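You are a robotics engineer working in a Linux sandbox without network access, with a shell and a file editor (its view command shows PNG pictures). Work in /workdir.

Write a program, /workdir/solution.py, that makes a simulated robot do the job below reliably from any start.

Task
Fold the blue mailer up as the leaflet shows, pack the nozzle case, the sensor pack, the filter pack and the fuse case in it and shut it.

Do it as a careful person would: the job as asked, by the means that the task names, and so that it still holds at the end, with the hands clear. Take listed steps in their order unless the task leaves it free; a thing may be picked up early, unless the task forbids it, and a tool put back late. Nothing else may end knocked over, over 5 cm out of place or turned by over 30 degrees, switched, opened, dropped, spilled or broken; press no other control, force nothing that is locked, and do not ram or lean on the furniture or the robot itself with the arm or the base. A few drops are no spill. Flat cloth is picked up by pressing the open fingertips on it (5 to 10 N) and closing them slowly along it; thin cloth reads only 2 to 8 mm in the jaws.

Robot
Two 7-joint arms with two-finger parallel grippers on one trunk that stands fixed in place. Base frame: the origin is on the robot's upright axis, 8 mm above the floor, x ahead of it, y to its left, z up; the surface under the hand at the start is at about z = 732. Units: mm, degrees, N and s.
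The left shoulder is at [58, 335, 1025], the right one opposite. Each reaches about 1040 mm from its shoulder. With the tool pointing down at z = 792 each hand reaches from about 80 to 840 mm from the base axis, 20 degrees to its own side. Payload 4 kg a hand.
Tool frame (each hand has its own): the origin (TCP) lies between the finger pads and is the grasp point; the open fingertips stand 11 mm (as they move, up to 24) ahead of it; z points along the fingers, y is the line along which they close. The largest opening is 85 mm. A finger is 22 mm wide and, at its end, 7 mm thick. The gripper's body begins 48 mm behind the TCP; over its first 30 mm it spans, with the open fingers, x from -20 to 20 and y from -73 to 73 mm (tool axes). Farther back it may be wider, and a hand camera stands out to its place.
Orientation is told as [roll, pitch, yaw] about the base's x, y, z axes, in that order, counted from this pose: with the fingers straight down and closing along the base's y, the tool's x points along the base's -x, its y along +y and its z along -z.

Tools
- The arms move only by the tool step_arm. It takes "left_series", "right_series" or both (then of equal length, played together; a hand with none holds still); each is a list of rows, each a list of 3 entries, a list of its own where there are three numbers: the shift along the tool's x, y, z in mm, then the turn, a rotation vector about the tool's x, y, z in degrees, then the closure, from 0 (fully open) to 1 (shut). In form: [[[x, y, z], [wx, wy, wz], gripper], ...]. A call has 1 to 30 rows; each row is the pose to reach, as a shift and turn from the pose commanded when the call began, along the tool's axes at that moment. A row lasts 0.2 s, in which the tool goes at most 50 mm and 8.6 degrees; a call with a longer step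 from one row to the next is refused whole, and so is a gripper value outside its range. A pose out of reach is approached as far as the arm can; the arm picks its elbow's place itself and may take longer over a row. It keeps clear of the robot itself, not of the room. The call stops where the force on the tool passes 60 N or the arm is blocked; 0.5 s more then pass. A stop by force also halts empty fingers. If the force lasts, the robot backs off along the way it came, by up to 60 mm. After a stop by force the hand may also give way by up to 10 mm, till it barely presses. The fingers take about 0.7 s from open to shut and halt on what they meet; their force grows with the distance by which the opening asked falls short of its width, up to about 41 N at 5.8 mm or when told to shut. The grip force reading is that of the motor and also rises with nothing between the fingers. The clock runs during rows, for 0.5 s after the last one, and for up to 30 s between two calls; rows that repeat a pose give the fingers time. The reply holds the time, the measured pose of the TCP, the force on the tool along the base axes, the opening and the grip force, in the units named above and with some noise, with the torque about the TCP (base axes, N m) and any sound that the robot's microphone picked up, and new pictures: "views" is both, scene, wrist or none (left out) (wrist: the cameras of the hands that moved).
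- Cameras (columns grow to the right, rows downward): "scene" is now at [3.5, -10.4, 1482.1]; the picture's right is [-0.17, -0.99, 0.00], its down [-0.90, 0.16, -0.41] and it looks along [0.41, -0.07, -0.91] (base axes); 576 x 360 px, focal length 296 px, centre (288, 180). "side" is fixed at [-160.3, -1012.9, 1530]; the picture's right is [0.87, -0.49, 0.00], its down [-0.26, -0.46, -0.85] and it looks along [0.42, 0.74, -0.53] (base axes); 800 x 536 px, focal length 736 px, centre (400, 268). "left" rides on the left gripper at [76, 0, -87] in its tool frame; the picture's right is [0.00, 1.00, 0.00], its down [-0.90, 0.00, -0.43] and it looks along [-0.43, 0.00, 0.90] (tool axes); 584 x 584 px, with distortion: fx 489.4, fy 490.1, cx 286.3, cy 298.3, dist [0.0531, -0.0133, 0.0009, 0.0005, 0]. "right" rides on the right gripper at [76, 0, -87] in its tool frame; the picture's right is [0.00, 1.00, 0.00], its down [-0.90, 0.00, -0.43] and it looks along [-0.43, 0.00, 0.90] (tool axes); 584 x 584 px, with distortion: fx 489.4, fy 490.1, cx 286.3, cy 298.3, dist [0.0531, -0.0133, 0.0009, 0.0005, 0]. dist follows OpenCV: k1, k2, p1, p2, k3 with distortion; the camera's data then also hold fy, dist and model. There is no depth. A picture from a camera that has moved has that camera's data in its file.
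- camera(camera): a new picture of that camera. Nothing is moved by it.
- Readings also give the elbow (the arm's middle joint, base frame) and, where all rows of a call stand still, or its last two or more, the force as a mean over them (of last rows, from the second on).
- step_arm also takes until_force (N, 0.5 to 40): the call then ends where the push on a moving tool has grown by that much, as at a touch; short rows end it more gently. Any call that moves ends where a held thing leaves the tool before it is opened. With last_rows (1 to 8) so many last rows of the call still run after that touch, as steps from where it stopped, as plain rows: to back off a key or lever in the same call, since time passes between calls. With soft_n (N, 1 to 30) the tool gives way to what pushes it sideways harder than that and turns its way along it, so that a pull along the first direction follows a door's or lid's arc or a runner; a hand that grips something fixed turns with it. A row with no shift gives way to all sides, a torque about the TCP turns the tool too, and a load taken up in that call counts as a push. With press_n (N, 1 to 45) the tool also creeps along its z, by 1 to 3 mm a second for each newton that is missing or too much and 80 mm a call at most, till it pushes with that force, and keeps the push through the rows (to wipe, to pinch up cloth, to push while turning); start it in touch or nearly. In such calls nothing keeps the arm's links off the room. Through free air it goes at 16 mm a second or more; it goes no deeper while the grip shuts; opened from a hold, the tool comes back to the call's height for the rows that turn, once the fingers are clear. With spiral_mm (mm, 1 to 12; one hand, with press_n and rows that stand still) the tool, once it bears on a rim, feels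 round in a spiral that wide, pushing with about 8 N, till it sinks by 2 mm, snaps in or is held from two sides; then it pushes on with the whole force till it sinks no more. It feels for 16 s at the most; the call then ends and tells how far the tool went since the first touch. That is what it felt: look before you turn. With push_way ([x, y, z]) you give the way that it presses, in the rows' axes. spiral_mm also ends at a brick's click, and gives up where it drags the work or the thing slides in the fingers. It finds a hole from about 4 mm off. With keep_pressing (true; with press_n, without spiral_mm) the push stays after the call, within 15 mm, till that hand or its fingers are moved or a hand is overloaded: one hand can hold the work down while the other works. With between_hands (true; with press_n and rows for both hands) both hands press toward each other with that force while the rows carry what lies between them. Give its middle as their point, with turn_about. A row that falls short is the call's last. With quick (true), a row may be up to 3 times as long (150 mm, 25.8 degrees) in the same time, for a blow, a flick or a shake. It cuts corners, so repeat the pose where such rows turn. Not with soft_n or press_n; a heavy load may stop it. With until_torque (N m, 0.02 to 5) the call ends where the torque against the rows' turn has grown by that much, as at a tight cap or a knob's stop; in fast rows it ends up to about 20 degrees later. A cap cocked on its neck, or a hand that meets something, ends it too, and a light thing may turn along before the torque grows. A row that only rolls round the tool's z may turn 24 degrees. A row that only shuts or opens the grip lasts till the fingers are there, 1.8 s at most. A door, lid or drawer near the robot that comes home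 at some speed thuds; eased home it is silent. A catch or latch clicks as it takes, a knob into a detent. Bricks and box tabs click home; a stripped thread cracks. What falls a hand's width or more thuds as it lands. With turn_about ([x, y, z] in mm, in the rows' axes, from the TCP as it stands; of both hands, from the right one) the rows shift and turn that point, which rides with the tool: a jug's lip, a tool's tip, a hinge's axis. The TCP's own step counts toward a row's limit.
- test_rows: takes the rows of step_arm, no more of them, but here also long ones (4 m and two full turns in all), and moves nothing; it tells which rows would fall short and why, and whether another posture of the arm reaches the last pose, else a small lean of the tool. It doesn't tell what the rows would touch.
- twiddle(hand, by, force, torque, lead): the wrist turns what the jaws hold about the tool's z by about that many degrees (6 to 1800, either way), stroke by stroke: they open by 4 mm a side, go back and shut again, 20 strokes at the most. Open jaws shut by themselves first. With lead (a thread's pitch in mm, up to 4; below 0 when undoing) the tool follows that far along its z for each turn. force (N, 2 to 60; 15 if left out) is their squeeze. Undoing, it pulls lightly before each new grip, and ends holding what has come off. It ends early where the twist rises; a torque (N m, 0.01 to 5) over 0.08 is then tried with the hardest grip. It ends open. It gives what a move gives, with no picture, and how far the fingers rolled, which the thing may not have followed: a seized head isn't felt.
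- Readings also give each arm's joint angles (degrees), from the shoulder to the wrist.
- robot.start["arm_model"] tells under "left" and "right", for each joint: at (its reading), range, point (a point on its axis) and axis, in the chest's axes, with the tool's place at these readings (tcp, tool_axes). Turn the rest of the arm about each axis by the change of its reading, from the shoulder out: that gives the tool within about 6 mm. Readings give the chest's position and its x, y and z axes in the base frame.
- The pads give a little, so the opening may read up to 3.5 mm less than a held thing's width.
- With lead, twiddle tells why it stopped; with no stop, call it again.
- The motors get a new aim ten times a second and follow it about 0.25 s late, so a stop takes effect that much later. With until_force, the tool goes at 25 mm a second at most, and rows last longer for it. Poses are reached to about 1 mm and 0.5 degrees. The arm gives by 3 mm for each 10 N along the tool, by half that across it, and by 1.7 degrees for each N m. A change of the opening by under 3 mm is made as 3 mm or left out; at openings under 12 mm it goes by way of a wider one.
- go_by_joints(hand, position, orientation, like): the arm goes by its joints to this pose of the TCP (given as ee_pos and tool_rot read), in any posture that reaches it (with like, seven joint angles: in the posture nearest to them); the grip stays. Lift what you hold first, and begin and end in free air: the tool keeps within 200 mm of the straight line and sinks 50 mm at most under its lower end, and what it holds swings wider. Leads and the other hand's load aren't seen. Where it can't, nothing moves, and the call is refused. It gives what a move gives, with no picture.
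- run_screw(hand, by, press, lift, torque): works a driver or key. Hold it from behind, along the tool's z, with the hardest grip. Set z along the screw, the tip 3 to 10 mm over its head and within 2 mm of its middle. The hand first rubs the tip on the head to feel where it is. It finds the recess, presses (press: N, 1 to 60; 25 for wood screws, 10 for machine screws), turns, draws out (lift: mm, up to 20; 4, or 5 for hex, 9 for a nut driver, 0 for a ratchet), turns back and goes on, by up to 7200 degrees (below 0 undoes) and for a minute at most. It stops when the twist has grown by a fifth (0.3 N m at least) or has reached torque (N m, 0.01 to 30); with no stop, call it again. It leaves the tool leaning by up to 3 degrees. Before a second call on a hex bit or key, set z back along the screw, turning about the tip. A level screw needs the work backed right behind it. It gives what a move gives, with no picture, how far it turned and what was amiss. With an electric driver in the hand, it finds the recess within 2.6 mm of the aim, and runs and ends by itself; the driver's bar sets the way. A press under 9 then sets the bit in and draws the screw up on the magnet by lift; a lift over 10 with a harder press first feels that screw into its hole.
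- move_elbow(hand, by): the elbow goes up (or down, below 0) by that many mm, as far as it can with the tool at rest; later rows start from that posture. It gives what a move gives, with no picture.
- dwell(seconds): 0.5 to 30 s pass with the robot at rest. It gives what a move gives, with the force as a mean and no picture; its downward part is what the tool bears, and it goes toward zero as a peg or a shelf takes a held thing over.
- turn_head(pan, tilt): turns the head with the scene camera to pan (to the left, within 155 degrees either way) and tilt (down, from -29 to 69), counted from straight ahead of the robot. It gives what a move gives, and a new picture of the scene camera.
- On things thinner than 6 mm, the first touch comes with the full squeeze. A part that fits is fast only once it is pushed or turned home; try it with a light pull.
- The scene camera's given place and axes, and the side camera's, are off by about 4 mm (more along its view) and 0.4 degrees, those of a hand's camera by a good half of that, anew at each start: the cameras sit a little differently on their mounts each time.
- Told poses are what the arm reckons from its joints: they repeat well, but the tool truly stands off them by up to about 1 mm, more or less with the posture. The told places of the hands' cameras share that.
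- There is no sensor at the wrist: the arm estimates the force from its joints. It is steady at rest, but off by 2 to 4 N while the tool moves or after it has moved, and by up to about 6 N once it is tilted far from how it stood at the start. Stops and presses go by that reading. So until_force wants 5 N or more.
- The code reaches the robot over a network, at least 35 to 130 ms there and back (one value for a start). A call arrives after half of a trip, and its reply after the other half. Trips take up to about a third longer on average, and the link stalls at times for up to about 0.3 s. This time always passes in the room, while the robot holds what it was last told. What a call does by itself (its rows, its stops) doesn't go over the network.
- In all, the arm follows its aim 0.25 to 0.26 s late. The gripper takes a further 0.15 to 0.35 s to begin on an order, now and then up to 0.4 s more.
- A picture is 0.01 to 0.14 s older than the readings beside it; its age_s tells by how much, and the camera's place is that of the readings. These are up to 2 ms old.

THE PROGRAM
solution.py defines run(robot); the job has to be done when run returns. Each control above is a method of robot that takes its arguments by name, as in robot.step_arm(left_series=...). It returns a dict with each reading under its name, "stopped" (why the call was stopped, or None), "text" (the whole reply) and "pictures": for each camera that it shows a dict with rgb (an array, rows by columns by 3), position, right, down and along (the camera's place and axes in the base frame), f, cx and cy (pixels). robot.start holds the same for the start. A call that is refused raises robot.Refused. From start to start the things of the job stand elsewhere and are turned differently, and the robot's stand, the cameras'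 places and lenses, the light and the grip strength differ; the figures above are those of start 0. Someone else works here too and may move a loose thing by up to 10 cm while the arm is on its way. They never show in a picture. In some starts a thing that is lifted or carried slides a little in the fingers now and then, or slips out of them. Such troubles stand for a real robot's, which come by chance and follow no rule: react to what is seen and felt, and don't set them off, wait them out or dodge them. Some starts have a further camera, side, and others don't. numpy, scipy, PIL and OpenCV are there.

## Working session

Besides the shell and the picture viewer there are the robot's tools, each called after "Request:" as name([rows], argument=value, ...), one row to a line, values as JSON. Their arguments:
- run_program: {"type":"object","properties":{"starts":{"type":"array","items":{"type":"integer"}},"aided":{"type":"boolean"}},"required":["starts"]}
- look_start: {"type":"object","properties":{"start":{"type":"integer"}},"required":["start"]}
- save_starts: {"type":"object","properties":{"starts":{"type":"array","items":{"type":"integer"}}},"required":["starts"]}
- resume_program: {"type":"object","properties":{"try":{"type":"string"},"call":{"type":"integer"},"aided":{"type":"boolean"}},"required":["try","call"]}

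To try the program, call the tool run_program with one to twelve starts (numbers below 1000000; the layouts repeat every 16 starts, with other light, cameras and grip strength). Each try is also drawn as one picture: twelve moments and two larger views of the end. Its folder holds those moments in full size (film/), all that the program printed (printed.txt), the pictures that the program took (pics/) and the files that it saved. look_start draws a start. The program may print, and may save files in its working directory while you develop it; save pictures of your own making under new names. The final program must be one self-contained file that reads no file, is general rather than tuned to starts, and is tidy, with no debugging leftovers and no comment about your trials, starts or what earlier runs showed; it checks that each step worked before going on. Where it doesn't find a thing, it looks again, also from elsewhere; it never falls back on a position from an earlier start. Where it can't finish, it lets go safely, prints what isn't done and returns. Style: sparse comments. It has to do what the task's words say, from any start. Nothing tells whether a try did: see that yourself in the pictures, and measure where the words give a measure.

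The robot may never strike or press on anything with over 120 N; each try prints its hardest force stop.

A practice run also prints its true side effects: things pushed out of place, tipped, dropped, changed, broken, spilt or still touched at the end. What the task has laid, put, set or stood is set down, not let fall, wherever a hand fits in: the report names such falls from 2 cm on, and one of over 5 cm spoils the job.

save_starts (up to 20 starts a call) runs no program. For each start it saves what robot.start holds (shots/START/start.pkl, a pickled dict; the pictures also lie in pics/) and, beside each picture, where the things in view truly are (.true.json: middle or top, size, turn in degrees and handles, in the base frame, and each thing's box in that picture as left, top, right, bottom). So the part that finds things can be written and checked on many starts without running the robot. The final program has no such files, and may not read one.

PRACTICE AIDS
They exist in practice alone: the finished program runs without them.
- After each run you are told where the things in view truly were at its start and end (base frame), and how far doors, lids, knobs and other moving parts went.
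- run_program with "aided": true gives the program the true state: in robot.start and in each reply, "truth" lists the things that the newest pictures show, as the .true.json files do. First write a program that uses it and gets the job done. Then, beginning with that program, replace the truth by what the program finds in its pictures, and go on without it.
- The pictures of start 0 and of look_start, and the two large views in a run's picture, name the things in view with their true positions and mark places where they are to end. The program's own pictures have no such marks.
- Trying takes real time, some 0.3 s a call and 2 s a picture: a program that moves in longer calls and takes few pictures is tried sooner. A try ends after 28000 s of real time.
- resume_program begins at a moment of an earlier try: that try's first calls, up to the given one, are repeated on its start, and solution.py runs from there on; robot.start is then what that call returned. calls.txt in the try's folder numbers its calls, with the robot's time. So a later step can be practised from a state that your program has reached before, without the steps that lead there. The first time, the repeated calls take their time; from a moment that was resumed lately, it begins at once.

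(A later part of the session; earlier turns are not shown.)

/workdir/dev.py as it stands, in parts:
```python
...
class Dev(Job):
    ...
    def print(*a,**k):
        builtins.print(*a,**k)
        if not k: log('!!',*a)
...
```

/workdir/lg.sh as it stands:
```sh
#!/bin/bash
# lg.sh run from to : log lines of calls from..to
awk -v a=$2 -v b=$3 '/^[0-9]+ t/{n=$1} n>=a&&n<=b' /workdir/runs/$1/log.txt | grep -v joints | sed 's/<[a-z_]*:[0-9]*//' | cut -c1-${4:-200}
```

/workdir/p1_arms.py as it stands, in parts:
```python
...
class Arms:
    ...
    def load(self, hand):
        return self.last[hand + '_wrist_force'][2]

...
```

Request:
run_program(starts=[12,3], aided=true)

```text
start 12: the program ran to its end; ended at 669 s after 423 calls; force stops 0; side effects: none; picture: runs/058_start12/film.png
truly, at the start (base frame, mm): blue mailer middle [523.0, 98.0, 734.0], turned 107.0 degrees; nozzle case middle [352.0, 352.0, 741.0], turned 169.0 degrees; blue mailer inside top [520.0, 96.0, 736.0], turned 107.0 degrees; sensor pack middle [491.0, 456.0, 741.0], turned 135.0 degrees; filter pack middle [368.0, -182.0, 741.0], turned -10.0 degrees; fuse case middle [450.0, -196.0, 741.0], turned -168.0 degrees; blue mailer right inner wall middle [469.0, 280.0, 734.0], turned to 0.0 degrees (shut 90.0, open 0.0); blue mailer right wall top middle [478.0, 250.0, 734.0], turned to 0.0 degrees (shut 90.0, open 0.0); blue mailer right front ear middle [569.0, 236.0, 734.0], turned to -0.0 degrees (shut 90.0, open 0.0); blue mailer right outer wall middle [487.0, 219.0, 734.0], turned to -0.0 degrees (shut 90.0, open 0.0); blue mailer left lid wing middle [392.0, -54.0, 734.0], turned to 0.0 degrees (shut 90.0, open 0.0); blue mailer lid middle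 [362.0, 49.0, 734.0], turned to -0.0 degrees (shut 90.0, open 0.0); blue mailer left back ear middle [477.0, -41.0, 734.0], turned to 0.0 degrees (shut 90.0, open 0.0); blue mailer tuck flap middle [286.0, 27.0, 734.0], turned to -0.0 degrees (shut 90.0, open 0.0); blue mailer right back ear middle [409.0, 188.0, 734.0], turned to 0.0 degrees (shut 90.0, open 0.0); blue mailer back wall middle [442.0, 73.0, 734.0], turned to -0.0 degrees (shut 90.0, open 0.0)
truly, at the end (base frame, mm): blue mailer middle [444.0, -1.0, 734.0], turned -90.0 degrees; nozzle case middle [362.0, 334.0, 741.0], turned 146.0 degrees; blue mailer inside top [448.0, -1.0, 736.0], turned -90.0 degrees; sensor pack middle [491.0, 456.0, 741.0], turned 135.0 degrees; filter pack middle [328.0, -360.0, 741.0], turned -10.0 degrees; fuse case middle [419.0, -316.0, 741.0], turned -168.0 degrees; blue mailer right lid wing middle [509.0, -87.0, 850.0], turned to 91.9 degrees (shut 90.0, open 0.0); blue mailer left lid wing middle [510.0, 86.0, 850.0], turned to 90.4 degrees (shut 90.0, open 0.0); blue mailer right wall top middle [444.0, -96.0, 791.0], turned to 93.2 degrees (shut 90.0, open 0.0); blue mailer left wall top middle [444.0, 95.0, 791.0], turned to 91.4 degrees (shut 90.0, open 0.0); blue mailer tuck flap middle [544.0, -1.0, 910.0], turned to 52.4 degrees (shut 90.0, open 0.0); blue mailer right outer wall middle [444.0, -99.0, 763.0], turned to 89.5 degrees (shut 90.0, open 0.0); blue mailer left outer wall middle [444.0, 98.0, 763.0], turned to 89.5 degrees (shut 90.0, open 0.0); blue mailer right inner wall middle [444.0, -92.0, 763.0], turned to 86.1 degrees (shut 90.0, open 0.0); blue mailer left inner wall middle [444.0, 91.0, 763.0], turned to 87.9 degrees (shut 90.0, open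 0.0); blue mailer right front ear middle [412.0, -96.0, 761.0], turned to 89.5 degrees (shut 90.0, open 0.0)
truly, parts that move: blue mailer right inner wall turns from 90 (shut) to 0 (open) degrees: 0 at the start, 0 to 107.2 on the way, 86.1 at the end; blue mailer right wall top turns from 90 (shut) to 0 (open) degrees: 0 at the start, 0 to 99 on the way, 93.2 at the end; blue mailer right front ear turns from 90 (shut) to 0 (open) degrees: -0 at the start, -19.7 to 162.2 on the way, 89.5 at the end; blue mailer right outer wall turns from 90 (shut) to 0 (open) degrees: -0 at the start, -0 to 90.5 on the way, 89.5 at the end; blue mailer left lid wing turns from 90 (shut) to 0 (open) degrees: 0 at the start, 0 to 162.6 on the way, 90.4 at the end; blue mailer lid turns from 90 (shut) to 0 (open) degrees: -0 at the start, -69.4 to 25.4 on the way, -29.1 at the end; blue mailer left back ear turns from 90 (shut) to 0 (open) degrees: 0 at the start, -86 to 155.3 on the way, 89.5 at the end; blue mailer tuck flap turns from 90 (shut) to 0 (open) degrees: -0 at the start, -0 to 96.2 on the way, 52.4 at the end
Setback: a pose is out of reach
Setback: a pose is out of reach
Setback: stopped in row 7 (left hand): the held thing left the tool; the commanded pose is now the measured one
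Setback: a pose is out of reach
Setback: a pose is out of reach
Setback: a pose is out of reach
FAILED pack the nozzle case
tries 0:1@34 1:1@109 2:1@133 3:1@164 4:1@186 5:1@222 6:1@251 7:1@265 8:1@279 9:1@306 10:6@424

start 3: the program ran to its end; ended at 799 s after 529 calls; force stops 0; side effects: none; picture: runs/058_start3/film.png
truly, at the start (base frame, mm): blue mailer middle [442.0, 14.0, 738.0], turned -126.0 degrees; nozzle case middle [497.0, 453.0, 744.0], turned 24.0 degrees; blue mailer inside top [445.0, 11.0, 739.0], turned -126.0 degrees; sensor pack middle [363.0, 446.0, 745.0], turned 120.0 degrees; filter pack middle [439.0, -247.0, 744.0], turned 44.0 degrees; fuse case middle [536.0, -302.0, 744.0], turned -31.0 degrees; blue mailer lid middle [579.0, -84.0, 738.0], turned to -0.0 degrees (shut 90.0, open 0.0); blue mailer back wall middle [511.0, -36.0, 738.0], turned to -0.0 degrees (shut 90.0, open 0.0); blue mailer right lid wing middle [517.0, -173.0, 738.0], turned to 0.0 degrees (shut 90.0, open 0.0); blue mailer right back ear middle [441.0, -132.0, 738.0], turned to 0.0 degrees (shut 90.0, open 0.0); blue mailer tuck flap middle [644.0, -131.0, 738.0], turned to -0.0 degrees (shut 90.0, open 0.0); blue mailer left lid wing middle [643.0, 3.0, 738.0], turned to 0.0 degrees (shut 90.0, open 0.0); blue mailer right outer wall middle [368.0, -90.0, 738.0], turned to -0.0 degrees (shut 90.0, open 0.0); blue mailer left back ear middle [580.0, 62.0, 738.0], turned to 0.0 degrees (shut 90.0, open 0.0); blue mailer right wall top middle [350.0, -116.0, 738.0], turned to 0.0 degrees (shut 90.0, open 0.0); blue mailer right inner wall middle [331.0, -141.0, 738.0], turned to 0.0 degrees (shut 90.0, open 0.0)
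truly, at the end (base frame, mm): blue mailer middle [431.0, 0.0, 738.0], turned -90.0 degrees; nozzle case middle [430.0, 57.0, 747.0], turned -178.0 degrees; blue mailer inside top [435.0, 0.0, 739.0], turned -90.0 degrees; sensor pack middle [430.0, -64.0, 748.0], turned -3.0 degrees; filter pack middle [456.0, -5.0, 747.0], turned 91.0 degrees; fuse case middle [412.0, -5.0, 747.0], turned 91.0 degrees; blue mailer right wall top middle [431.0, -96.0, 795.0], turned to 92.9 degrees (shut 90.0, open 0.0); blue mailer left wall top middle [430.0, 95.0, 795.0], turned to 91.7 degrees (shut 90.0, open 0.0); blue mailer right lid wing middle [432.0, -87.0, 772.0], turned to 92.7 degrees (shut 90.0, open 0.0); blue mailer right outer wall middle [431.0, -99.0, 766.0], turned to 89.5 degrees (shut 90.0, open 0.0); blue mailer left lid wing middle [431.0, 87.0, 772.0], turned to 89.9 degrees (shut 90.0, open 0.0); blue mailer right inner wall middle [431.0, -92.0, 766.0], turned to 86.3 degrees (shut 90.0, open 0.0); blue mailer left outer wall middle [430.0, 98.0, 766.0], turned to 89.5 degrees (shut 90.0, open 0.0); blue mailer right front ear middle [399.0, -96.0, 765.0], turned to 89.5 degrees (shut 90.0, open 0.0); blue mailer left inner wall middle [430.0, 91.0, 767.0], turned to 87.6 degrees (shut 90.0, open 0.0); blue mailer left front ear middle [398.0, 95.0, 765.0], turned to 89.5 degrees (shut 90.0, open 0.0)
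truly, parts that move: blue mailer lid turns from 90 (shut) to 0 (open) degrees: -0 at the start, -64.3 to 91.5 on the way, 91.5 at the end; blue mailer back wall turns from 90 (shut) to 0 (open) degrees: -0 at the start, -0 to 153.9 on the way, 90.9 at the end; blue mailer right lid wing turns from 90 (shut) to 0 (open) degrees: 0 at the start, -0.2 to 166 on the way, 92.7 at the end; blue mailer right back ear turns from 90 (shut) to 0 (open) degrees: 0 at the start, -54.3 to 160.2 on the way, 89.5 at the end; blue mailer tuck flap turns from 90 (shut) to 0 (open) degrees: -0 at the start, -0 to 114.5 on the way, 88 at the end; blue mailer left lid wing turns from 90 (shut) to 0 (open) degrees: 0 at the start, 0 to 161.7 on the way, 89.9 at the end; blue mailer right outer wall turns from 90 (shut) to 0 (open) degrees: -0 at the start, -0 to 90.4 on the way, 89.5 at the end; blue mailer left back ear turns from 90 (shut) to 0 (open) degrees: 0 at the start, -54.3 to 158.3 on the way, 89.5 at the end
Setback: the fuse case has shifted in the fingers
Setback: the flap has missed the inside of the front wall
tries 0:1@33 1:1@118 2:1@142 3:1@173 4:1@195 5:1@231 6:1@260 7:1@274 8:2@310 9:1@328 10:1@357 11:1@393 12:1@421 13:2@473 14:2@529
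```

```bash
cd /workdir; ./lg.sh 058_start12 305 430 170 | head -90
```

```text
307 t516 travel:4 |l -354.2,-96.4,105.8 w85.0 F1,0,-1 M0,-0 y0 back=90 front=90 lid=-29 Rbe=90 Rfe=90 Ri=86 Rw=92 Ro=90 Rt=93 flap=52
  SEE 308 l noz 352,353 e0,1
309 t518 travel:4 |l -353.2,-94.1,41.1 w52.4 F-2,-1,1 M0,-0 y0 front=90 Lfe=90 lid=-29 Rbe=90 Rfe=90 Ri=86 Rw=92 Ro=90 Rt=93 flap=52
  SEE 310 l noz 352,352 e0,0
311 t519 travel:4 |l -352.3,-93.7,31.3 w52.4 F1,0,1 M0,-0 y0 front=90 Lfe=90 lid=-29 Rbe=90 Rfe=90 Ri=86 Rw=92 Ro=90 Rt=93 flap=52
312 t520 pick:24 |l -353.1,-93.9,6.1 w52.4 F1,0,-0 M0,-0 y0 front=90 Lfe=90 lid=-29 Rbe=90 Rfe=90 Ri=86 Rw=92 Ro=90 Rt=93 flap=52
313 t521 pick:25 |l -352.7,-93.4,6.9 w35.9 F2,-0,-1 M0,-0 y0 front=90 Lfe=90 lid=-29 Rbe=90 Rfe=90 Ri=86 Rw=92 Ro=90 Rt=93 flap=52
  LOOK 316 444.1,-0.4,732.9 -90.1 err 0.6,-0.1,-0.3 0.1 mis 0.001,1.000,0.002 front=93/90 back=90/90 lid=-29/-29 flap=55/52 Lo=90/90 Lt=90/91 Li=90/88 Lfe=90/90 Lbe=90/90
    ~~ 317 nozzle case 352,352,741 -> 383,280,764 tilt 0
    >> 317 left hand out of reach, approached as far as the arm can: row 13 (row 13: joint 6, 7 at its end (1 is at the shoulder); short by 9.0 mm and 9.0 degrees)
317 t526 carry:3 |l -279.9,-61.1,30.6 w35.9 F-0,3,-1 M1,-0 y0 Lbe=90 Lfe=90 Li=88 Lo=90 Lt=91 Ri=86 Rw=92 Ro=90 Rt=93 flap=52
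    ~~ 318 nozzle case 383,280,764 -> 352,353,741 tilt 0
318 t529 carry:3 |l -353.1,-92.3,6.8 w35.9 F-0,1,2 M1,-0 y0 front=90 Lfe=90 lid=-29 Rbe=90 Rfe=90 Ri=86 Rw=92 Ro=90 Rt=93 flap=52
319 t532 set_down:3 |l -353.2,-92.6,116.2 w84.8 F2,-0,-2 M1,-0 y0 back=90 front=90 lid=-29 Rbe=90 Rfe=90 Ri=86 Rw=92 Ro=90 Rt=93 flap=52
  SEE 320 l noz 353,353 e1,-0
!! Setback: a pose is out of reach
321 t534 withdraw:8 |r 161.7,-8.5,228.9 w85.0 F3,0,-2 M1,-0 y0 back=90 front=90 lid=-29 Rbe=90 Rfe=90 Ri=86 Rw=92 Ro=90 Rt=93 flap=52
322 t537 withdraw:8 |l -354.3,-92.1,226.6 w85.0 F1,-1,-1 M1,-0 y0 back=90 front=90 lid=-29 Rbe=90 Rfe=90 Ri=86 Rw=92 Ro=90 Rt=93 flap=52
323 t541 stand_by:1 |l -161.1,-11.1,229.6 w85.0 F1,-1,-2 |r 160.9,-9.1,228.9 w85.0 F2,-1,-1 M1,-0 y0 Li=88 Lw=90 Lo=90 Lt=91 Rfe=90 Ri=86 Rw=92 Ro=90 Rt=93 flap=52
  LOOK 326 444.2,-0.8,732.9 -90.2 err 0.2,-0.2,-0.3 0.2 mis 0.002,0.009,0.002 front=93/90 back=90/90 lid=-29/-29 flap=54/52 Lo=90/90 Lt=90/91 Li=90/88 Lfe=90/90 Lbe=90/90
  SEE 326 s fus 420,-317 e1,-1 sen 490,459 e-1,3 noz 350,353 e-2,0
327 t545 travel:4 |l -354.4,-92.4,105.2 w85.0 F3,2,-3 M0,-0 y0 back=90 front=90 lid=-29 Rbe=90 Rfe=90 Ri=86 Rw=92 Ro=90 Rt=93 flap=52
  SEE 328 l noz 353,353 e1,-0
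329 t546 travel:4 |l -354.4,-93.3,41.0 w52.1 F1,-0,-2 M0,-0 y0 front=90 Lfe=90 lid=-29 Rbe=90 Rfe=90 Ri=86 Rw=92 Ro=90 Rt=93 flap=52
  SEE 330 l noz 353,353 e1,-0
331 t547 travel:4 |l -354.5,-92.8,30.8 w52.1 F-1,-1,2 M0,-0 y0 front=90 Lfe=90 lid=-29 Rbe=90 Rfe=90 Ri=86 Rw=92 Ro=90 Rt=93 flap=52
332 t549 pick:24 |l -354.0,-92.8,5.2 w52.1 F2,2,1 M0,-0 y0 front=90 Lfe=90 lid=-29 Rbe=90 Rfe=90 Ri=86 Rw=92 Ro=90 Rt=93 flap=52
333 t550 pick:25 |l -354.1,-92.7,5.7 w35.9 F0,1,0 M0,-0 y0 front=90 Lfe=90 lid=-29 Rbe=90 Rfe=90 Ri=86 Rw=92 Ro=90 Rt=93 flap=52
  LOOK 336 444.2,-0.4,732.9 -90.1 err 0.6,-0.2,-0.3 0.1 mis 0.001,1.000,0.002 front=93/90 back=90/90 lid=-29/-29 flap=55/52 Lo=90/90 Lt=90/91 Li=90/88 Lfe=90/90 Lbe=90/90
    ~~ 337 nozzle case 353,353,741 -> 385,283,764 tilt 0
    >> 337 left hand out of reach, approached as far as the arm can: row 12 (row 12: joint 6, 7 at its end (1 is at the shoulder); short by 3.0 mm and 3.0 degrees)
337 t554 carry:3 |l -283.3,-59.9,29.5 w35.9 F2,1,2 M1,-0 y0 Lbe=90 Lfe=90 Li=88 Lo=90 Lt=91 Ri=86 Rw=92 Ro=90 Rt=93 flap=52
    ~~ 338 nozzle case 385,283,764 -> 353,353,743 tilt 0
338 t558 carry:3 |l -353.1,-92.2,7.9 w35.9 F-0,2,-1 M1,-0 y0 front=90 Lfe=90 lid=-29 Rbe=90 Rfe=90 Ri=86 Rw=92 Ro=90 Rt=93 flap=52
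339 t560 set_down:3 |l -352.3,-92.6,116.8 w85.0 F0,0,-0 M1,-0 y0 back=90 front=90 lid=-29 Rbe=90 Rfe=90 Ri=86 Rw=92 Ro=90 Rt=93 flap=52
  SEE 340 l noz 353,353 e0,0
!! Setback: a pose is out of reach
341 t562 withdraw:8 |r 161.8,-9.4,228.8 w85.0 F1,-1,-1 M1,-0 y0 back=90 front=90 lid=-29 Rbe=90 Rfe=90 Ri=86 Rw=92 Ro=90 Rt=93 flap=52
342 t564 withdraw:8 |l -352.9,-92.5,228.0 w85.0 F0,0,-1 M1,-0 y0 back=90 front=90 lid=-29 Rbe=90 Rfe=90 Ri=86 Rw=92 Ro=90 Rt=93 flap=52
343 t567 stand_by:1 |l -158.8,-10.9,230.6 w85.0 F-0,-1,-0 |r 160.9,-9.4,228.6 w85.0 F1,-0,-0 M1,-0 y0 Li=88 Lw=90 Lo=90 Lt=91 Rfe=90 Ri=86 Rw=92 Ro=90 Rt=93 flap=52
  LOOK 346 444.3,-0.7,732.9 -90.2 err 0.3,-0.3,-0.3 0.2 mis 0.001,0.009,0.002 front=93/90 back=90/90 lid=-29/-29 flap=54/52 Lo=90/90 Lt=90/91 Li=90/88 Lfe=90/90 Lbe=90/90
347 t572 travel:4 |l -353.1,-92.7,106.4 w85.0 F2,1,-1 M0,-0 y0 back=90 front=90 lid=-29 Rbe=90 Rfe=90 Ri=86 Rw=92 Ro=90 Rt=93 flap=52
  SEE 348 l noz 353,353 e0,0
349 t573 travel:4 |l -353.9,-92.9,41.9 w52.4 F2,-0,-2 M0,-0 y0 front=90 Lfe=90 lid=-29 Rbe=90 Rfe=90 Ri=86 Rw=92 Ro=90 Rt=93 flap=52
  SEE 350 l noz 353,353 e0,-0
351 t574 travel:4 |l -352.9,-92.7,32.3 w52.1 F2,1,-0 M0,-0 y0 front=90 Lfe=90 lid=-29 Rbe=90 Rfe=90 Ri=86 Rw=92 Ro=90 Rt=93 flap=52
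352 t576 pick:24 |l -353.3,-92.1,6.9 w52.1 F2,-1,-0 M0,-0 y0 front=90 Lfe=90 lid=-29 Rbe=90 Rfe=90 Ri=86 Rw=92 Ro=90 Rt=93 flap=52
353 t577 pick:25 |l -353.3,-92.8,6.9 w35.9 F1,-0,-2 M0,-0 y0 front=90 Lfe=90 lid=-29 Rbe=90 Rfe=90 Ri=86 Rw=92 Ro=90 Rt=93 flap=52
  LOOK 356 444.1,-0.4,732.9 -90.1 err 0.6,-0.1,-0.3 0.1 mis 0.001,1.000,0.002 front=93/90 back=90/90 lid=-29/-29 flap=55/52 Lo=90/90 Lt=90/91 Li=90/88 Lfe=90/90 Lbe=90/90
    ~~ 357 nozzle case 353,353,741 -> 361,333,741 tilt 0
    >> 357 stopped in row 7 (left hand): the held thing left the tool; the commanded pose is now the measured one
357 t579 carry:3 |l -315.2,-74.3,31.1 w33.5 F-0,-1,0 M1,-0 y0 Lfe=90 Lo=90 lid=-29 Rbe=90 Rfe=90 Ri=86 Rw=92 Ro=90 Rt=93 flap=52
!! Setback: stopped in row 7 (left hand): the held thing left the tool; the commanded pose is now the measured one
358 t581 withdraw:8 |r 162.0,-9.2,228.6 w85.0 F0,-1,-1 M1,-0 y0 Lfe=90 Lo=90 lid=-29 Rbe=90 Rfe=90 Ri=86 Rw=92 Ro=90 Rt=93 flap=52
359 t584 withdraw:8 |l -315.0,-74.6,141.3 w33.5 F1,0,-1 M1,-0 y0 Lfe=90 Lt=91 lid=-29 Rbe=90 Rfe=90 Ri=86 Rw=92 Ro=90 Rt=93 flap=52
360 t588 stand_by:1 |l -160.4,-9.9,229.8 w84.8 F0,-0,-0 |r 161.2,-9.3,228.5 w85.0 F2,-3,-1 M1,-0 y0 Li=88 Lw=90 Lo=90 Lt=91 Rfe=90 Ri=86 Rw=92 Ro=90 Rt=93 flap=52
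  LOOK 363 444.2,-0.9,732.9 -90.2 err 0.1,-0.2,-0.3 0.2 mis 0.001,0.007,0.002 front=93/90 back=90/90 lid=-29/-29 flap=54/52 Lo=90/90 Lt=90/91 Li=90/88 Lfe=90/90 Lbe=90/90
364 t593 travel:4 |l -335.8,-86.1,105.9 w84.8 F1,1,1 M0,-0 y0 Lfe=90 Lt=91 lid=-29 Rbe=90 Rfe=90 Ri=86 Rw=92 Ro=90 Rt=93 flap=52
  SEE 365 l noz 362,334 e1,1
366 t594 travel:4 |l -334.1,-83.3,40.6 w52.1 F1,0,-1 M0,-0 y0 Lfe=90 Lo=90 lid=-29 Rbe=90 Rfe=90 Ri=86 Rw=92 Ro=90 Rt=93 flap=52
  SEE 367 l noz 362,333 e1,0
368 t595 travel:4 |l -333.7,-83.9,30.7 w52.1 F3,1,-0 M0,-0 y0 Lfe=90 Lo=90 lid=-29 Rbe=90 Rfe=90 Ri=86 Rw=92 Ro=90 Rt=93 flap=52
369 t597 pick:24 |l -333.7,-83.3,5.6 w52.1 F1,0,-1 M0,-0 y0 Lfe=90 Lo=90 lid=-29 Rbe=90 Rfe=90 Ri=86 Rw=92 Ro=90 Rt=93 flap=52
370 t598 pick:25 |l -333.9,-84.1,6.2 w35.9 F-0,0,-0 M0,-0 y0 Lfe=90 Lo=90 lid=-29 Rbe=90 Rfe=90 Ri=86 Rw=92 Ro=90 Rt=93 flap=52
  LOOK 373 444.2,-0.4,732.9 -90.1 err 0.6,-0.2,-0.3 0.1 mis 0.001,1.000,0.002 front=93/90 back=90/90 lid=-29/-29 flap=55/52 Lo=90/90 Lt=90/91 Li=90/88 Lfe=90/90 Lbe=90/90
    ~~ 374 nozzle case 361,333,741 -> 385,280,765 tilt 0
    >> 374 left hand out of reach, approached as far as the arm can: row 10 (row 10: joint 6, 7 at its end (1 is at the shoulder); short by 9.0 mm and 9.0 degrees)
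374 t602 carry:3 |l -280.7,-59.9,30.1 w35.9 F-1,-2,-2 M1,-0 y0 Lbe=90 Lfe=90 Li=88 Lo=90 Lt=91 Ri=86 Rw=92 Ro=90 Rt=93 flap=52
    ~~ 375 nozzle case 385,280,765 -> 360,334,742 tilt 0
375 t605 carry:3 |l -333.9,-84.2,7.1 w35.9 F1,-1,1 M1,-0 y0 Lfe=90 Lo=90 lid=-29 Rbe=90 Rfe=90 Ri=86 Rw=92 Ro=90 Rt=93 flap=52
376 t607 set_down:3 |l -333.9,-84.4,117.2 w85.0 F1,-0,-2 M1,-0 y0 Lfe=90 Lt=91 lid=-29 Rbe=90 Rfe=90 Ri=86 Rw=92 Ro=90 Rt=93 flap=52
  SEE 377 l noz 362,334 e-0,-0
!! Setback: a pose is out of reach
378 t609 withdraw:8 |r 162.1,-9.2,228.3 w85.0 F1,-0,-1 M1,-0 y0 Lfe=90 Lt=91 lid=-29 Rbe=90 Rfe=90 Ri=86 Rw=92 Ro=90 Rt=93 flap=52
379 t611 withdraw:8 |l -334.6,-85.8,226.8 w85.0 F1,0,-2 M1,-0 y0 back=90 front=90 lid=-29 Rbe=90 Rfe=90 Ri=86 Rw=92 Ro=90 Rt=93 flap=52
380 t615 stand_by:1 |l -159.9,-10.7,230.8 w85.0 F1,-1,-0 |r 161.0,-9.4,228.4 w85.0 F1,-0,-0 M1,-0 y0 Li=88 Lw=90 Lo=90 Lt=91 Rfe=90 Ri=86 Rw=92 Ro=90 Rt=93 flap=52
  LOOK 383 444.3,-0.6,732.9 -90.2 err 0.4,-0.3,-0.3 0.2 mis 0.002,0.007,0.002 front=93/90 back=90/90 lid=-29/-29 flap=54/52 Lo=90/90 Lt=90/91 Li=90/88 Lfe=90/90 Lbe=90/90
  SEE 383 s sen 490,459 e-1,3 fus 420,-317 e1,-1 noz 360,335 e-2,1
384 t620 travel:4 |l -334.5,-84.2,105.9 w85.0 F2,2,1 M0,-0 y0 Lfe=90 Lt=91 lid=-29 Rbe=90 Rfe=90 Ri=86 Rw=92 Ro=90 Rt=93 flap=52
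  SEE 385 l noz 362,334 e-0,-0
386 t621 travel:4 |l -334.5,-84.1,40.8 w52.4 F2,-0,1 M0,-0 y0 Lfe=90 Lo=90 lid=-29 Rbe=90 Rfe=90 Ri=86 Rw=92 Ro=90 Rt=93 flap=52
  SEE 387 l noz 362,334 e-0,-0
388 t622 travel:4 |l -334.7,-84.6,31.1 w52.4 F3,0,1 M0,-0 y0 Lfe=90 Lo=90 lid=-29 Rbe=90 Rfe=90 Ri=86 Rw=92 Ro=90 Rt=93 flap=52
389 t624 pick:24 |l -334.7,-84.7,6.2 w52.4 F1,2,1 M0,-0 y0 Lfe=90 Lo=90 lid=-29 Rbe=90 Rfe=90 Ri=86 Rw=92 Ro=90 Rt=93 flap=52
390 t625 pick:25 |l -334.7,-84.1,6.4 w35.9 F1,1,-2 M0,-0 y0 Lfe=90 Lo=90 lid=-29 Rbe=90 Rfe=90 Ri=86 Rw=92 Ro=90 Rt=93 flap=52
  LOOK 393 444.2,-0.3,732.9 -90.2 err 0.7,-0.2,-0.3 0.2 mis 0.001,1.000,0.002 front=93/90 back=90/90 lid=-29/-29 flap=55/52 Lo=90/90 Lt=90/91 Li=90/88 Lfe=90/90 Lbe=90/90
    ~~ 394 nozzle case 362,334,741 -> 384,280,765 tilt 0
    >> 394 left hand out of reach, approached as far as the arm can: row 10 (row 10: joint 6, 7 at its end (1 is at the shoulder); short by 9.0 mm and 9.0 degrees)
394 t629 carry:3 |l -281.0,-61.0,31.3 w35.9 F3,-0,-2 M1,-0 y0 Lbe=90 Lfe=90 Li=88 Lo=90 Lt=91 Ri=86 Rw=92 Ro=90 Rt=93 flap=52
    ~~ 395 nozzle case 384,280,765 -> 362,334,741 tilt 0
```

```bash
cd /workdir && grep -E "joints|home|CHECK" runs/058_start12/log.txt | cut -c1-100; python3 - <<'E'
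import pickle
s=pickle.load(open('shots/12/start.pkl','rb'))
m=s['arm_model']['left']
print(m.keys() if isinstance(m,dict) else type(m))
print(m)
E
```

```text
home -45,14,-28,104,7,64,15 -45,14,-27,104,7,64,16
  joints 1,24,-6,91,-6,65,-84 21,30,-6,81,-5,66,-104
== CHECKPOINT 1 call 34: raise the front wall
  joints 1,24,-6,91,-6,65,-84 20,30,-7,81,-4,66,-104
  joints 1,24,-6,91,-6,65,-84 16,30,-14,81,-0,66,-108
  joints 12,21,1,95,-9,63,-87 7,26,-21,90,2,63,-107
  joints 24,18,8,100,-11,61,-91 -3,20,-28,99,2,60,-104
  joints 10,20,-11,97,-4,60,-98 -3,22,-27,97,3,61,-104
== CHECKPOINT 2 call 109: raise the back wall
  joints 10,20,-11,97,-4,60,-98 -21,29,-56,96,19,63,-118
== CHECKPOINT 3 call 133: turn the left ears in
  joints 21,16,4,102,-10,60,-93 -22,26,-56,101,17,61,-119
  joints -30,42,-84,100,-141,-71,39 -22,26,-57,100,17,61,-120
== CHECKPOINT 4 call 164: turn the right ears in
  joints -30,42,-84,100,-141,-71,38 -12,22,-41,101,8,60,-110
== CHECKPOINT 5 call 186: lock the left side
  joints -28,36,-75,100,-148,-67,46 -13,22,-42,101,8,60,-111
== CHECKPOINT 6 call 222: lock the right side
  joints -29,36,-75,100,-149,-66,46 -12,21,-40,101,7,59,-110
== CHECKPOINT 7 call 251: bend the left wing
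  joints -28,36,-74,100,-149,-66,47 -12,21,-40,101,7,59,-110
== CHECKPOINT 8 call 265: bend the right wing
  joints -30,34,-77,104,-150,-65,44 -13,18,-41,105,5,58,-109
== CHECKPOINT 9 call 279: bend the flap
  joints -28,35,-74,101,-150,-66,48 -11,21,-40,101,7,60,-110
  joints -28,35,-74,100,-150,-66,47 54,20,49,103,-26,65,-76
== CHECKPOINT 10 call 306: pack the nozzle case
  joints -30,42,-83,100,-142,-71,40 55,20,49,103,-26,65,-76
  joints -30,42,-82,100,-142,-71,40 55,20,49,103,-26,65,-76
  joints -29,37,-76,100,-148,-67,45 54,20,49,103,-26,65,-76
  joints -30,40,-81,100,-144,-69,41 54,20,49,103,-26,65,-76
  joints -30,40,-81,101,-143,-69,41 54,20,49,103,-26,65,-76
  joints -30,40,-81,101,-143,-69,41 54,20,49,103,-26,65,-76
dict_keys(['at', 'range', 'point', 'axis', 'slides', 'tcp', 'tool_axes'])
{'at': [34.89, 30.41, 65.36, 91.85, -28.32, 76.13, -145.53], 'range': [[-175.0, 175.0], [-126.0, 126.0], [-175.0, 175.0], [2.0, 145.0], [-175.0, 175.0], [-117.0, 117.0], [-175.0, 175.0]], 'point': [[60.0, 330.0, -128.4], [63.1, 334.4, 0.0], [154.1, 278.7, 181.4], [244.0, 212.8, 359.9], [413.5, 322.2, 307.2], [498.5, 380.2, 282.0], [498.8, 380.0, 114.5]], 'axis': [[0.0, 0.0, -1.0], [0.572, 0.8202, 0.0], [0.4152, -0.2896, 0.8624], [-0.4045, 0.7903, 0.4601], [0.801, 0.549, -0.2387], [-0.5655, 0.8248, -0.0006], [0.0012, 0.0001, -1.0]], 'slides': [False, False, False, False, False, False, False], 'tcp': [498.9, 380.0, -27.5], 'tool_axes': [[-1.0, 0.0007, -0.0012], [0.0007, 1.0, 0.0001], [0.0012, 0.0001, -1.0]]}
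```

```bash
cd /workdir && ./lg.sh 058_start3 274 310 190 | grep -E "LOOK|wait|!!|lead|~~" | cut -c1-330; echo; grep LOOK runs/058_start3/log.txt | sed -n '/LOOK 28[0-9]/p' ; ./lg.sh 058_start3 421 447 130; ./lg.sh 058_start3 473 530 180; grep LOOK runs/058_start3/log.txt | tail -7 | cut -c1-150
```

```text
    ~~ 278 blue mailer 435,-4,738 -> 411,-3,738 tilt 0
    ~~ 280 blue mailer 411,-3,738 -> 395,38,745 tilt 4
281 t456 wait |l -65.0,82.2,154.3 w9.3 F-23,4,2 |r 75.0,50.2,127.4 w0.0 F28,-2,6 M-42,-40 y-14 TILT5 back=91 Lw=90 Lt=92 lid=-33 Rbe=90 Ri=86 Rw=5 Ro=90 Rt=93 flap=20
    ~~ 282 blue mailer 394,38,746 -> 410,2,738 tilt 0
  LOOK 287 408.9,2.1,735.6 -88.9 err 0.1,1.1,1.0 -0.1 mis 0.012,0.090,0.007 front=92/90 back=91/91 lid=-28/-28 flap=0/7 Lo=90/90 Lt=90/92 Li=90/88 Lfe=90/90 Lbe=90/90 Lw=97/90 Ro=90/90 Rt=90
290 t473 lead_mailer:5 |l 0.6,-57.8,29.0 w2.8 F1,1,0 M0,0 y-0 back=91 front=90 Lfe=90 Li=88 Lo=90 Lt=92 Rfe=90 Ri=86 Ro=90 Rt=93
    ~~ 291 blue mailer 409,2,738 -> 445,0,738 tilt 0
291 t475 lead_mailer:8 |l 2.9,-21.6,28.9 w2.8 F0,-1,-1 M3,36 y-1 back=91 front=90 Lfe=90 Li=88 Lo=90 Lt=92 Rfe=90 Ri=86 Ro=90 Rt=93
292 t477 lead_mailer:10 |l 0.9,-57.5,109.3 w34.1 F1,0,-1 M0,0 y0 back=91 front=90 Lfe=90 Li=88 Lw=90 Lt=92 lid=-28 Rfe=90 Ri=86 Rt=93
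  LOOK 296 444.5,0.0,735.6 -89.9 err 0.0,0.5,1.0 -0.1 mis 0.003,0.069,0.002 front=92/90 back=91/91 lid=-29/-28 flap=0/7 Lo=90/90 Lt=90/92 Li=90/88 Lfe=90/90 Lbe=90/90 Lw=97/90 Ro=90/90 Rt=90
    ~~ 300 blue mailer 445,0,738 -> 428,0,739 tilt 0
303 t494 wait |l -45.4,76.5,155.6 w3.7 F-2,1,2 |r 60.7,46.5,125.6 w0.0 F3,-3,-0 M-4,-15 y-0 back=91 Lw=90 lid=-21 Rbe=90 Rfe=90 Ri=86 Rw=166 Ro=90 Rt=93 flap=9
  LOOK 309 429.3,1.9,735.6 -89.5 err -0.1,0.7,1.0 -0.5 mis 0.008,0.084,0.007 front=92/90 back=91/91 lid=-26/-26 flap=0/8 Lo=90/90 Lt=90/92 Li=90/88 Lfe=90/90 Lbe=90/90 Lw=97/90 Ro=90/90 Rt=9

  LOOK 287 408.9,2.1,735.6 -88.9 err 0.1,1.1,1.0 -0.1 mis 0.012,0.090,0.007 front=92/90 back=91/91 lid=-28/-28 flap=0/7 Lo=90/90 Lt=90/92 Li=90/88 Lfe=90/90 Lbe=90/90 Lw=97/90 Ro=90/90 Rt=90/93 Ri=90/86 Rfe=90/90 Rbe=90/90 Rw=2/-0 0.4s
422 t657 travel:4 |r 304.0,103.8,105.4 w85.0 F0,-1,0 M-1,0 y-1 Lbe=90 Lfe=90 Li=88 Lw=90 Lo=90 Lt=92 lid=-26 Rbe=90 Rw=93 flap=52
  SEE 423 r fus 535,-302 e-1,0
424 t659 travel:4 |r 305.1,103.7,40.9 w70.1 F1,-1,-0 M-1,0 y-1 Lbe=90 Lfe=90 Li=88 Lw=90 Lo=90 Lt=92 lid=-26 Rbe=90 Rw=93 flap=52
  SEE 425 r fus 536,-301 e-0,1
426 t660 travel:4 |r 303.9,104.1,31.2 w70.1 F2,-0,-0 M-1,0 y-1 Lbe=90 Lfe=90 Li=88 Lw=90 Lo=90 Lt=92 lid=-26 Rbe=90 Ro=90 flap=52
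427 t661 pick:24 |r 304.4,103.3,5.3 w70.1 F1,-1,2 M-1,0 y-1 Lbe=90 Lfe=90 Li=88 Lw=90 Lo=90 Lt=92 lid=-26 Rbe=90 Ro=90 flap=52
428 t662 pick:25 |r 304.1,104.1,6.5 w53.9 F1,1,2 M-1,0 y-1 Lbe=90 Lfe=90 Li=88 Lw=90 Lo=90 Lt=92 lid=-26 Rbe=90 Ro=90 flap=52
  LOOK 431 429.9,0.8,735.6 -89.2 err -0.2,0.1,1.0 -0.8 mis 0.048,0.090,1.000 front=92/90 back=91/90 lid=-27/-26 flap=55/52 Lo=90/9
    ~~ 432 fuse case 537,-303,744 -> 414,-4,815 tilt 0
432 t669 carry:3 |r 4.8,-16.6,77.3 w53.9 F2,-1,-3 M-0,0 y-1 back=90 front=90 Li=88 Lt=92 lid=-26 Rfe=90 Ri=86 Rw=93 Ro=90 Rt=93
  LOOK 435 430.2,0.9,735.6 -89.4 err -0.1,-0.2,1.0 -0.6 mis 0.155,0.109,0.250 front=92/90 back=91/90 lid=-27/-26 flap=55/52 Lo=90/
  SLIDE -9.1,5.4,21.8
    ~~ 436 fuse case 414,-4,815 -> 529,-297,768 tilt 0
    ~~ 437 fuse case 529,-297,768 -> 537,-303,744 tilt 0
437 t678 carry:3 |r 305.1,103.3,7.0 w53.9 F0,-1,-0 M-0,-0 y-1 Lbe=90 Lfe=90 Li=88 Lw=90 Lo=90 Lt=92 lid=-26 Rbe=90 Ro=90 flap=52
438 t680 set_down:3 |r 304.5,102.7,116.0 w85.0 F-0,1,-1 M-0,-0 y-1 Lbe=90 Lfe=90 Li=88 Lw=90 Lo=90 Lt=92 lid=-26 Rbe=90 Rw=93 flap
  SEE 439 r fus 537,-302 e-0,1
!! Setback: the fuse case has shifted in the fingers
440 t682 withdraw:8 |l -159.8,-8.6,232.2 w85.0 F1,0,-1 M-0,-0 y-1 Lbe=90 Lfe=90 Li=88 Lw=90 Lo=90 Lt=92 lid=-26 Rbe=90 Rw=93 flap=
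441 t684 withdraw:8 |r 306.0,103.8,225.7 w85.0 F0,-0,-0 M-0,-0 y-1 front=90 Lbe=90 Lfe=90 Li=88 Lw=90 Lo=90 Lt=92 lid=-26 Rw=93 fl
442 t689 stand_by:1 |l -160.7,-8.5,231.2 w85.0 F1,-1,-0 |r 159.9,-10.6,229.8 w85.0 F1,1,-1 M-0,-0 y-1 Li=88 Lw=90 Lo=90 Lt=92 Rfe=
  LOOK 445 429.5,0.4,735.6 -89.3 err -0.6,0.5,1.0 -0.7 mis 0.048,0.080,0.045 front=93/90 back=90/90 lid=-26/-26 flap=56/52 Lo=90/9
446 t694 travel:4 |r 305.4,104.6,106.0 w85.0 F1,-3,-0 M-1,1 y-1 Lbe=90 Lfe=90 Li=88 Lw=90 Lo=90 Lt=92 lid=-26 Rbe=90 Rw=93 flap=52
  SEE 447 r fus 537,-302 e-0,1
474 t728 approach:2 |l -102.4,-5.3,139.0 w60.5 F-1,-1,1 M-1,0 y-1 front=90 Lbe=90 Lfe=90 Li=88 Lw=90 Lo=90 Lt=92 lid=-26 Rw=93 flap=52
  LOOK 478 428.8,0.3,735.6 -89.3 err -0.7,1.2,1.0 -0.7 mis 0.076,0.072,0.081 front=93/90 back=90/90 lid=-26/-26 flap=56/52 Lo=90/90 Lt=90/92 Li=90/88 Lfe=90/90 Lbe=90/90 Lw=97/90 R
479 t730 press:2 |l -102.5,-5.6,63.8 w60.5 F-0,-0,0 M-1,1 y-1 back=90 front=90 Lbe=90 Lfe=90 Li=88 Lw=90 Lo=90 Lt=92 lid=-26 Rw=93
480 t732 press:6 |l -101.7,-5.3,56.9 w62.9 F0,-4,23 M-1,1 y-1 back=90 front=90 Lbe=90 Lfe=90 Li=88 Lw=90 Lo=90 Lt=92 lid=-26 Rw=93
481 t734 press:6 |l -101.4,-5.6,56.3 w65.1 F1,-4,32 M-1,1 y-1 back=90 front=90 Lbe=90 Lfe=90 Li=88 Lw=90 Lo=90 Lt=92 lid=-26 Rw=93
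  LOOK 484 429.2,0.3,735.6 -89.2 err -0.7,0.8,1.0 -0.8 mis 0.075,0.051,0.078 front=93/90 back=90/90 lid=-27/-26 flap=56/52 Lo=90/90 Lt=90/92 Li=90/88 Lfe=90/90 Lbe=90/90 Lw=97/90 R
485 t738 tuck_flap:4 |r 1.5,133.7,202.9 w0.0 F-1,-1,1 M-1,1 y-1 back=90 front=90 Lbe=90 Lfe=90 Li=88 Lw=90 Lo=90 Lt=92 lid=-26 flap=52
487 t746 tuck_flap:7 |r 1.4,-60.2,60.8 w0.0 F0,-3,2 M0,1 y-1 front=90 Lbe=90 Lfe=90 Li=88 Lw=90 Lo=90 Lt=92 lid=64 Rw=93 flap=105
488 t749 wait |l -101.7,-5.6,56.4 w63.9 F-3,-2,35 |r 1.4,-60.0,60.9 w0.0 F0,-4,2 M0,1 y-1 front=90 Lbe=90 Lfe=90 Li=88 Lw=90 Lo=90 Lt=92 lid=64 Rw=93 flap=105
489 t751 tuck_flap:10 |r 1.0,-81.6,109.5 w0.0 F1,-1,1 M0,2 y-1 back=90 front=90 Lbe=90 Lfe=90 Li=88 Lw=90 Lo=90 Lt=92 lid=35 flap=61
  LOOK 492 428.7,0.5,735.6 -89.4 err 0.6,2.3,1.0 -0.6 mis 0.032,0.029,0.000 front=92/90 back=89/90 lid=36/35 flap=72/61 Lo=90/90 Lt=90/92 Li=90/88 Lfe=90/90 Lbe=90/90 Lw=97/90 Ro=9
!! Setback: the flap has missed the inside of the front wall
493 t754 withdraw:8 |r 2.4,-98.5,215.7 w0.0 F1,-2,-1 M1,2 y-1 back=90 front=90 Lbe=90 Lfe=90 Li=88 Lw=90 Lo=90 Lt=92 lid=35 flap=61
494 t757 withdraw:8 |l -125.8,-5.9,162.1 w80.3 F1,0,1 M1,1 y-1 front=90 Lbe=90 Lfe=90 Li=88 Lw=90 Lo=90 Lt=92 lid=35 Rw=93 flap=61
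495 t761 stand_by:1 |l -160.5,-8.4,230.2 w83.1 F1,1,-2 |r 160.2,-10.9,228.9 w84.9 F-0,0,1 M1,1 y-1 Lw=90 Lo=90 Lt=92 lid=35 Rfe=90 Ri=86 Rw=93 Ro=90 Rt=93 flap=61
  LOOK 498 429.7,-0.4,735.6 -89.2 err -0.4,0.3,1.0 -0.8 mis 0.113,0.015,0.021 front=93/90 back=90/90 lid=34/35 flap=61/61 Lo=90/90 Lt=90/92 Li=90/88 Lfe=90/90 Lbe=90/90 Lw=97/90 Ro
499 t763 approach:2 |l -103.6,-5.4,139.2 w60.5 F-1,-1,1 M-0,0 y-1 front=90 Lbe=90 Lfe=90 Li=88 Lw=90 Lo=90 Lt=92 lid=35 Rw=93 flap=61
  LOOK 503 429.2,-0.5,735.6 -89.1 err -0.5,0.8,1.0 -0.9 mis 0.113,0.027,0.024 front=92/90 back=90/90 lid=33/35 flap=61/61 Lo=90/90 Lt=90/92 Li=90/88 Lfe=90/90 Lbe=90/90 Lw=97/90 Ro
504 t765 press:2 |l -102.3,-6.2,64.9 w60.5 F1,1,-2 M-1,1 y-1 back=90 front=90 Lbe=90 Lfe=90 Li=88 Lw=90 Lo=90 Lt=92 lid=35 flap=61
505 t767 press:6 |l -101.3,-5.5,57.0 w61.7 F-2,-3,25 M-1,1 y-1 back=90 front=90 Lbe=90 Lfe=90 Li=88 Lw=90 Lo=90 Lt=92 lid=35 flap=61
506 t768 press:6 |l -101.3,-5.3,56.8 w63.5 F-2,-4,34 M-1,1 y-1 back=90 front=90 Lbe=90 Lfe=90 Li=88 Lw=90 Lo=90 Lt=92 lid=35 flap=61
  LOOK 509 429.3,-0.7,735.6 -89.2 err -0.7,0.8,1.0 -0.8 mis 0.115,0.028,0.023 front=93/90 back=90/90 lid=35/35 flap=61/61 Lo=90/90 Lt=90/92 Li=90/88 Lfe=90/90 Lbe=90/90 Lw=97/90 Ro
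510 t772 tuck_flap:4 |r 0.7,-29.4,182.1 w0.0 F1,1,0 M-1,1 y-1 back=90 front=90 Lbe=90 Lfe=90 Li=88 Lw=90 Lo=90 Lt=92 lid=35 flap=61
511 t776 tuck_flap:7 |r 0.3,-61.4,60.7 w0.0 F2,-4,2 M-1,1 y-1 front=90 Lbe=90 Lfe=90 Li=88 Lw=90 Lo=90 Lt=92 lid=79 Rw=93 flap=98
512 t779 wait |l -101.3,-5.4,56.6 w63.2 F-2,-4,34 |r 0.6,-61.3,60.5 w0.0 F1,-4,2 M-1,2 y-1 front=90 Lbe=90 Lfe=90 Li=88 Lw=90 Lo=90 Lt=92 lid=79 Rw=93 flap=98
513 t781 tuck_flap:10 |r 1.2,-82.1,110.1 w0.0 F1,-1,-0 M-1,2 y-1 back=89 front=90 Lbe=90 Lfe=90 Li=88 Lw=90 Lo=90 Lt=92 lid=78 flap=98
  LOOK 516 430.4,-0.4,735.6 -88.8 err -0.3,0.6,1.0 -1.2 mis 0.030,0.027,0.009 front=92/90 back=90/89 lid=78/78 flap=100/98 Lo=90/90 Lt=90/92 Li=90/88 Lfe=90/90 Lbe=90/90 Lw=97/90 R
517 t783 shut:7 |r 0.9,-33.5,107.0 w0.0 F1,-1,-0 M-0,1 y-1 front=90 Lbe=90 Lfe=90 Li=88 Lw=90 Lo=90 Lt=92 lid=78 Rw=93 flap=98
518 t785 shut:8 |r 0.8,-33.9,61.9 w0.0 F0,-1,4 M-0,1 y-1 front=90 Lbe=90 Lfe=90 Li=88 Lw=90 Lo=90 Lt=92 lid=89 Rw=93 flap=91
519 t786 press:2 |r 0.9,-33.9,61.9 w0.0 F0,-1,4 M1,1 y-1 front=90 Lbe=90 Lfe=90 Li=88 Lw=90 Lo=90 Lt=92 lid=89 Rw=93 flap=91
520 t787 press:6 |r 0.8,-34.0,56.4 w0.0 F2,-5,10 M1,1 y-1 front=90 Lbe=90 Lfe=90 Li=88 Lw=90 Lo=90 Lt=92 lid=92 Rw=93 flap=88
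521 t787 press:6 |r 0.8,-34.0,56.3 w0.0 F3,-6,14 M1,1 y-1 front=90 Lbe=90 Lfe=90 Li=88 Lw=90 Lo=90 Lt=92 lid=92 Rw=93 flap=88
522 t792 wait |l -101.1,-5.8,56.6 w63.2 F-3,-4,34 |r 0.8,-33.9,56.3 w0.0 F3,-6,14 M-0,1 y-1 front=90 Lbe=90 Lfe=90 Li=88 Lw=90 Lo=90 Lt=92 lid=92 Rw=93 flap=88
523 t793 shut:11 |r 1.4,-33.7,156.7 w0.0 F2,0,-0 M-0,1 y-1 back=91 front=90 Lbe=90 Lfe=90 Li=88 Lw=90 Lo=90 Lt=92 lid=92 flap=88
524 t795 release_box:2 |l -100.9,-6.3,128.1 w63.9 F-0,-2,-0 M-0,1 y-1 front=90 Lbe=90 Lfe=90 Li=88 Lw=90 Lo=90 Lt=92 lid=92 Rt=93 flap=88
525 t797 stand_by:1 |l -161.5,-7.1,231.2 w84.9 F0,0,-1 |r 159.5,-12.3,229.4 w85.0 F1,-1,-1 M-0,1 y-1 Lfe=90 Li=88 Lw=90 Lo=90 Lt=92 Rfe=90 Ri=86 Rw=93 Ro=90 Rt=93
  LOOK 528 430.3,-0.4,735.6 -89.3 err -0.4,0.7,1.0 -0.7 mis 0.005,0.001,0.003 front=92/90 back=91/91 lid=89/92 flap=90/88 Lo=90/90 Lt=90/92 Li=90/88 Lfe=90/90 Lbe=90/90 Lw=97/90 Ro
!! tries 0:1@33 1:1@118 2:1@142 3:1@173 4:1@195 5:1@231 6:1@260 7:1@274 8:2@310 9:1@328 10:1@357 11:1@393 12:1@421 13:2@473 14:2@529
  LOOK 484 429.2,0.3,735.6 -89.2 err -0.7,0.8,1.0 -0.8 mis 0.075,0.051,0.078 front=93/90 back=90/90 lid=-27/-26 flap=56/52 Lo=90/90 Lt=90/92 Li=90/88 
  LOOK 492 428.7,0.5,735.6 -89.4 err 0.6,2.3,1.0 -0.6 mis 0.032,0.029,0.000 front=92/90 back=89/90 lid=36/35 flap=72/61 Lo=90/90 Lt=90/92 Li=90/88 Lfe
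  LOOK 498 429.7,-0.4,735.6 -89.2 err -0.4,0.3,1.0 -0.8 mis 0.113,0.015,0.021 front=93/90 back=90/90 lid=34/35 flap=61/61 Lo=90/90 Lt=90/92 Li=90/88 L
  LOOK 503 429.2,-0.5,735.6 -89.1 err -0.5,0.8,1.0 -0.9 mis 0.113,0.027,0.024 front=92/90 back=90/90 lid=33/35 flap=61/61 Lo=90/90 Lt=90/92 Li=90/88 L
  LOOK 509 429.3,-0.7,735.6 -89.2 err -0.7,0.8,1.0 -0.8 mis 0.115,0.028,0.023 front=93/90 back=90/90 lid=35/35 flap=61/61 Lo=90/90 Lt=90/92 Li=90/88 L
  LOOK 516 430.4,-0.4,735.6 -88.8 err -0.3,0.6,1.0 -1.2 mis 0.030,0.027,0.009 front=92/90 back=90/89 lid=78/78 flap=100/98 Lo=90/90 Lt=90/92 Li=90/88 
  LOOK 528 430.3,-0.4,735.6 -89.3 err -0.4,0.7,1.0 -0.7 mis 0.005,0.001,0.003 front=92/90 back=91/91 lid=89/92 flap=90/88 Lo=90/90 Lt=90/92 Li=90/88 L
```

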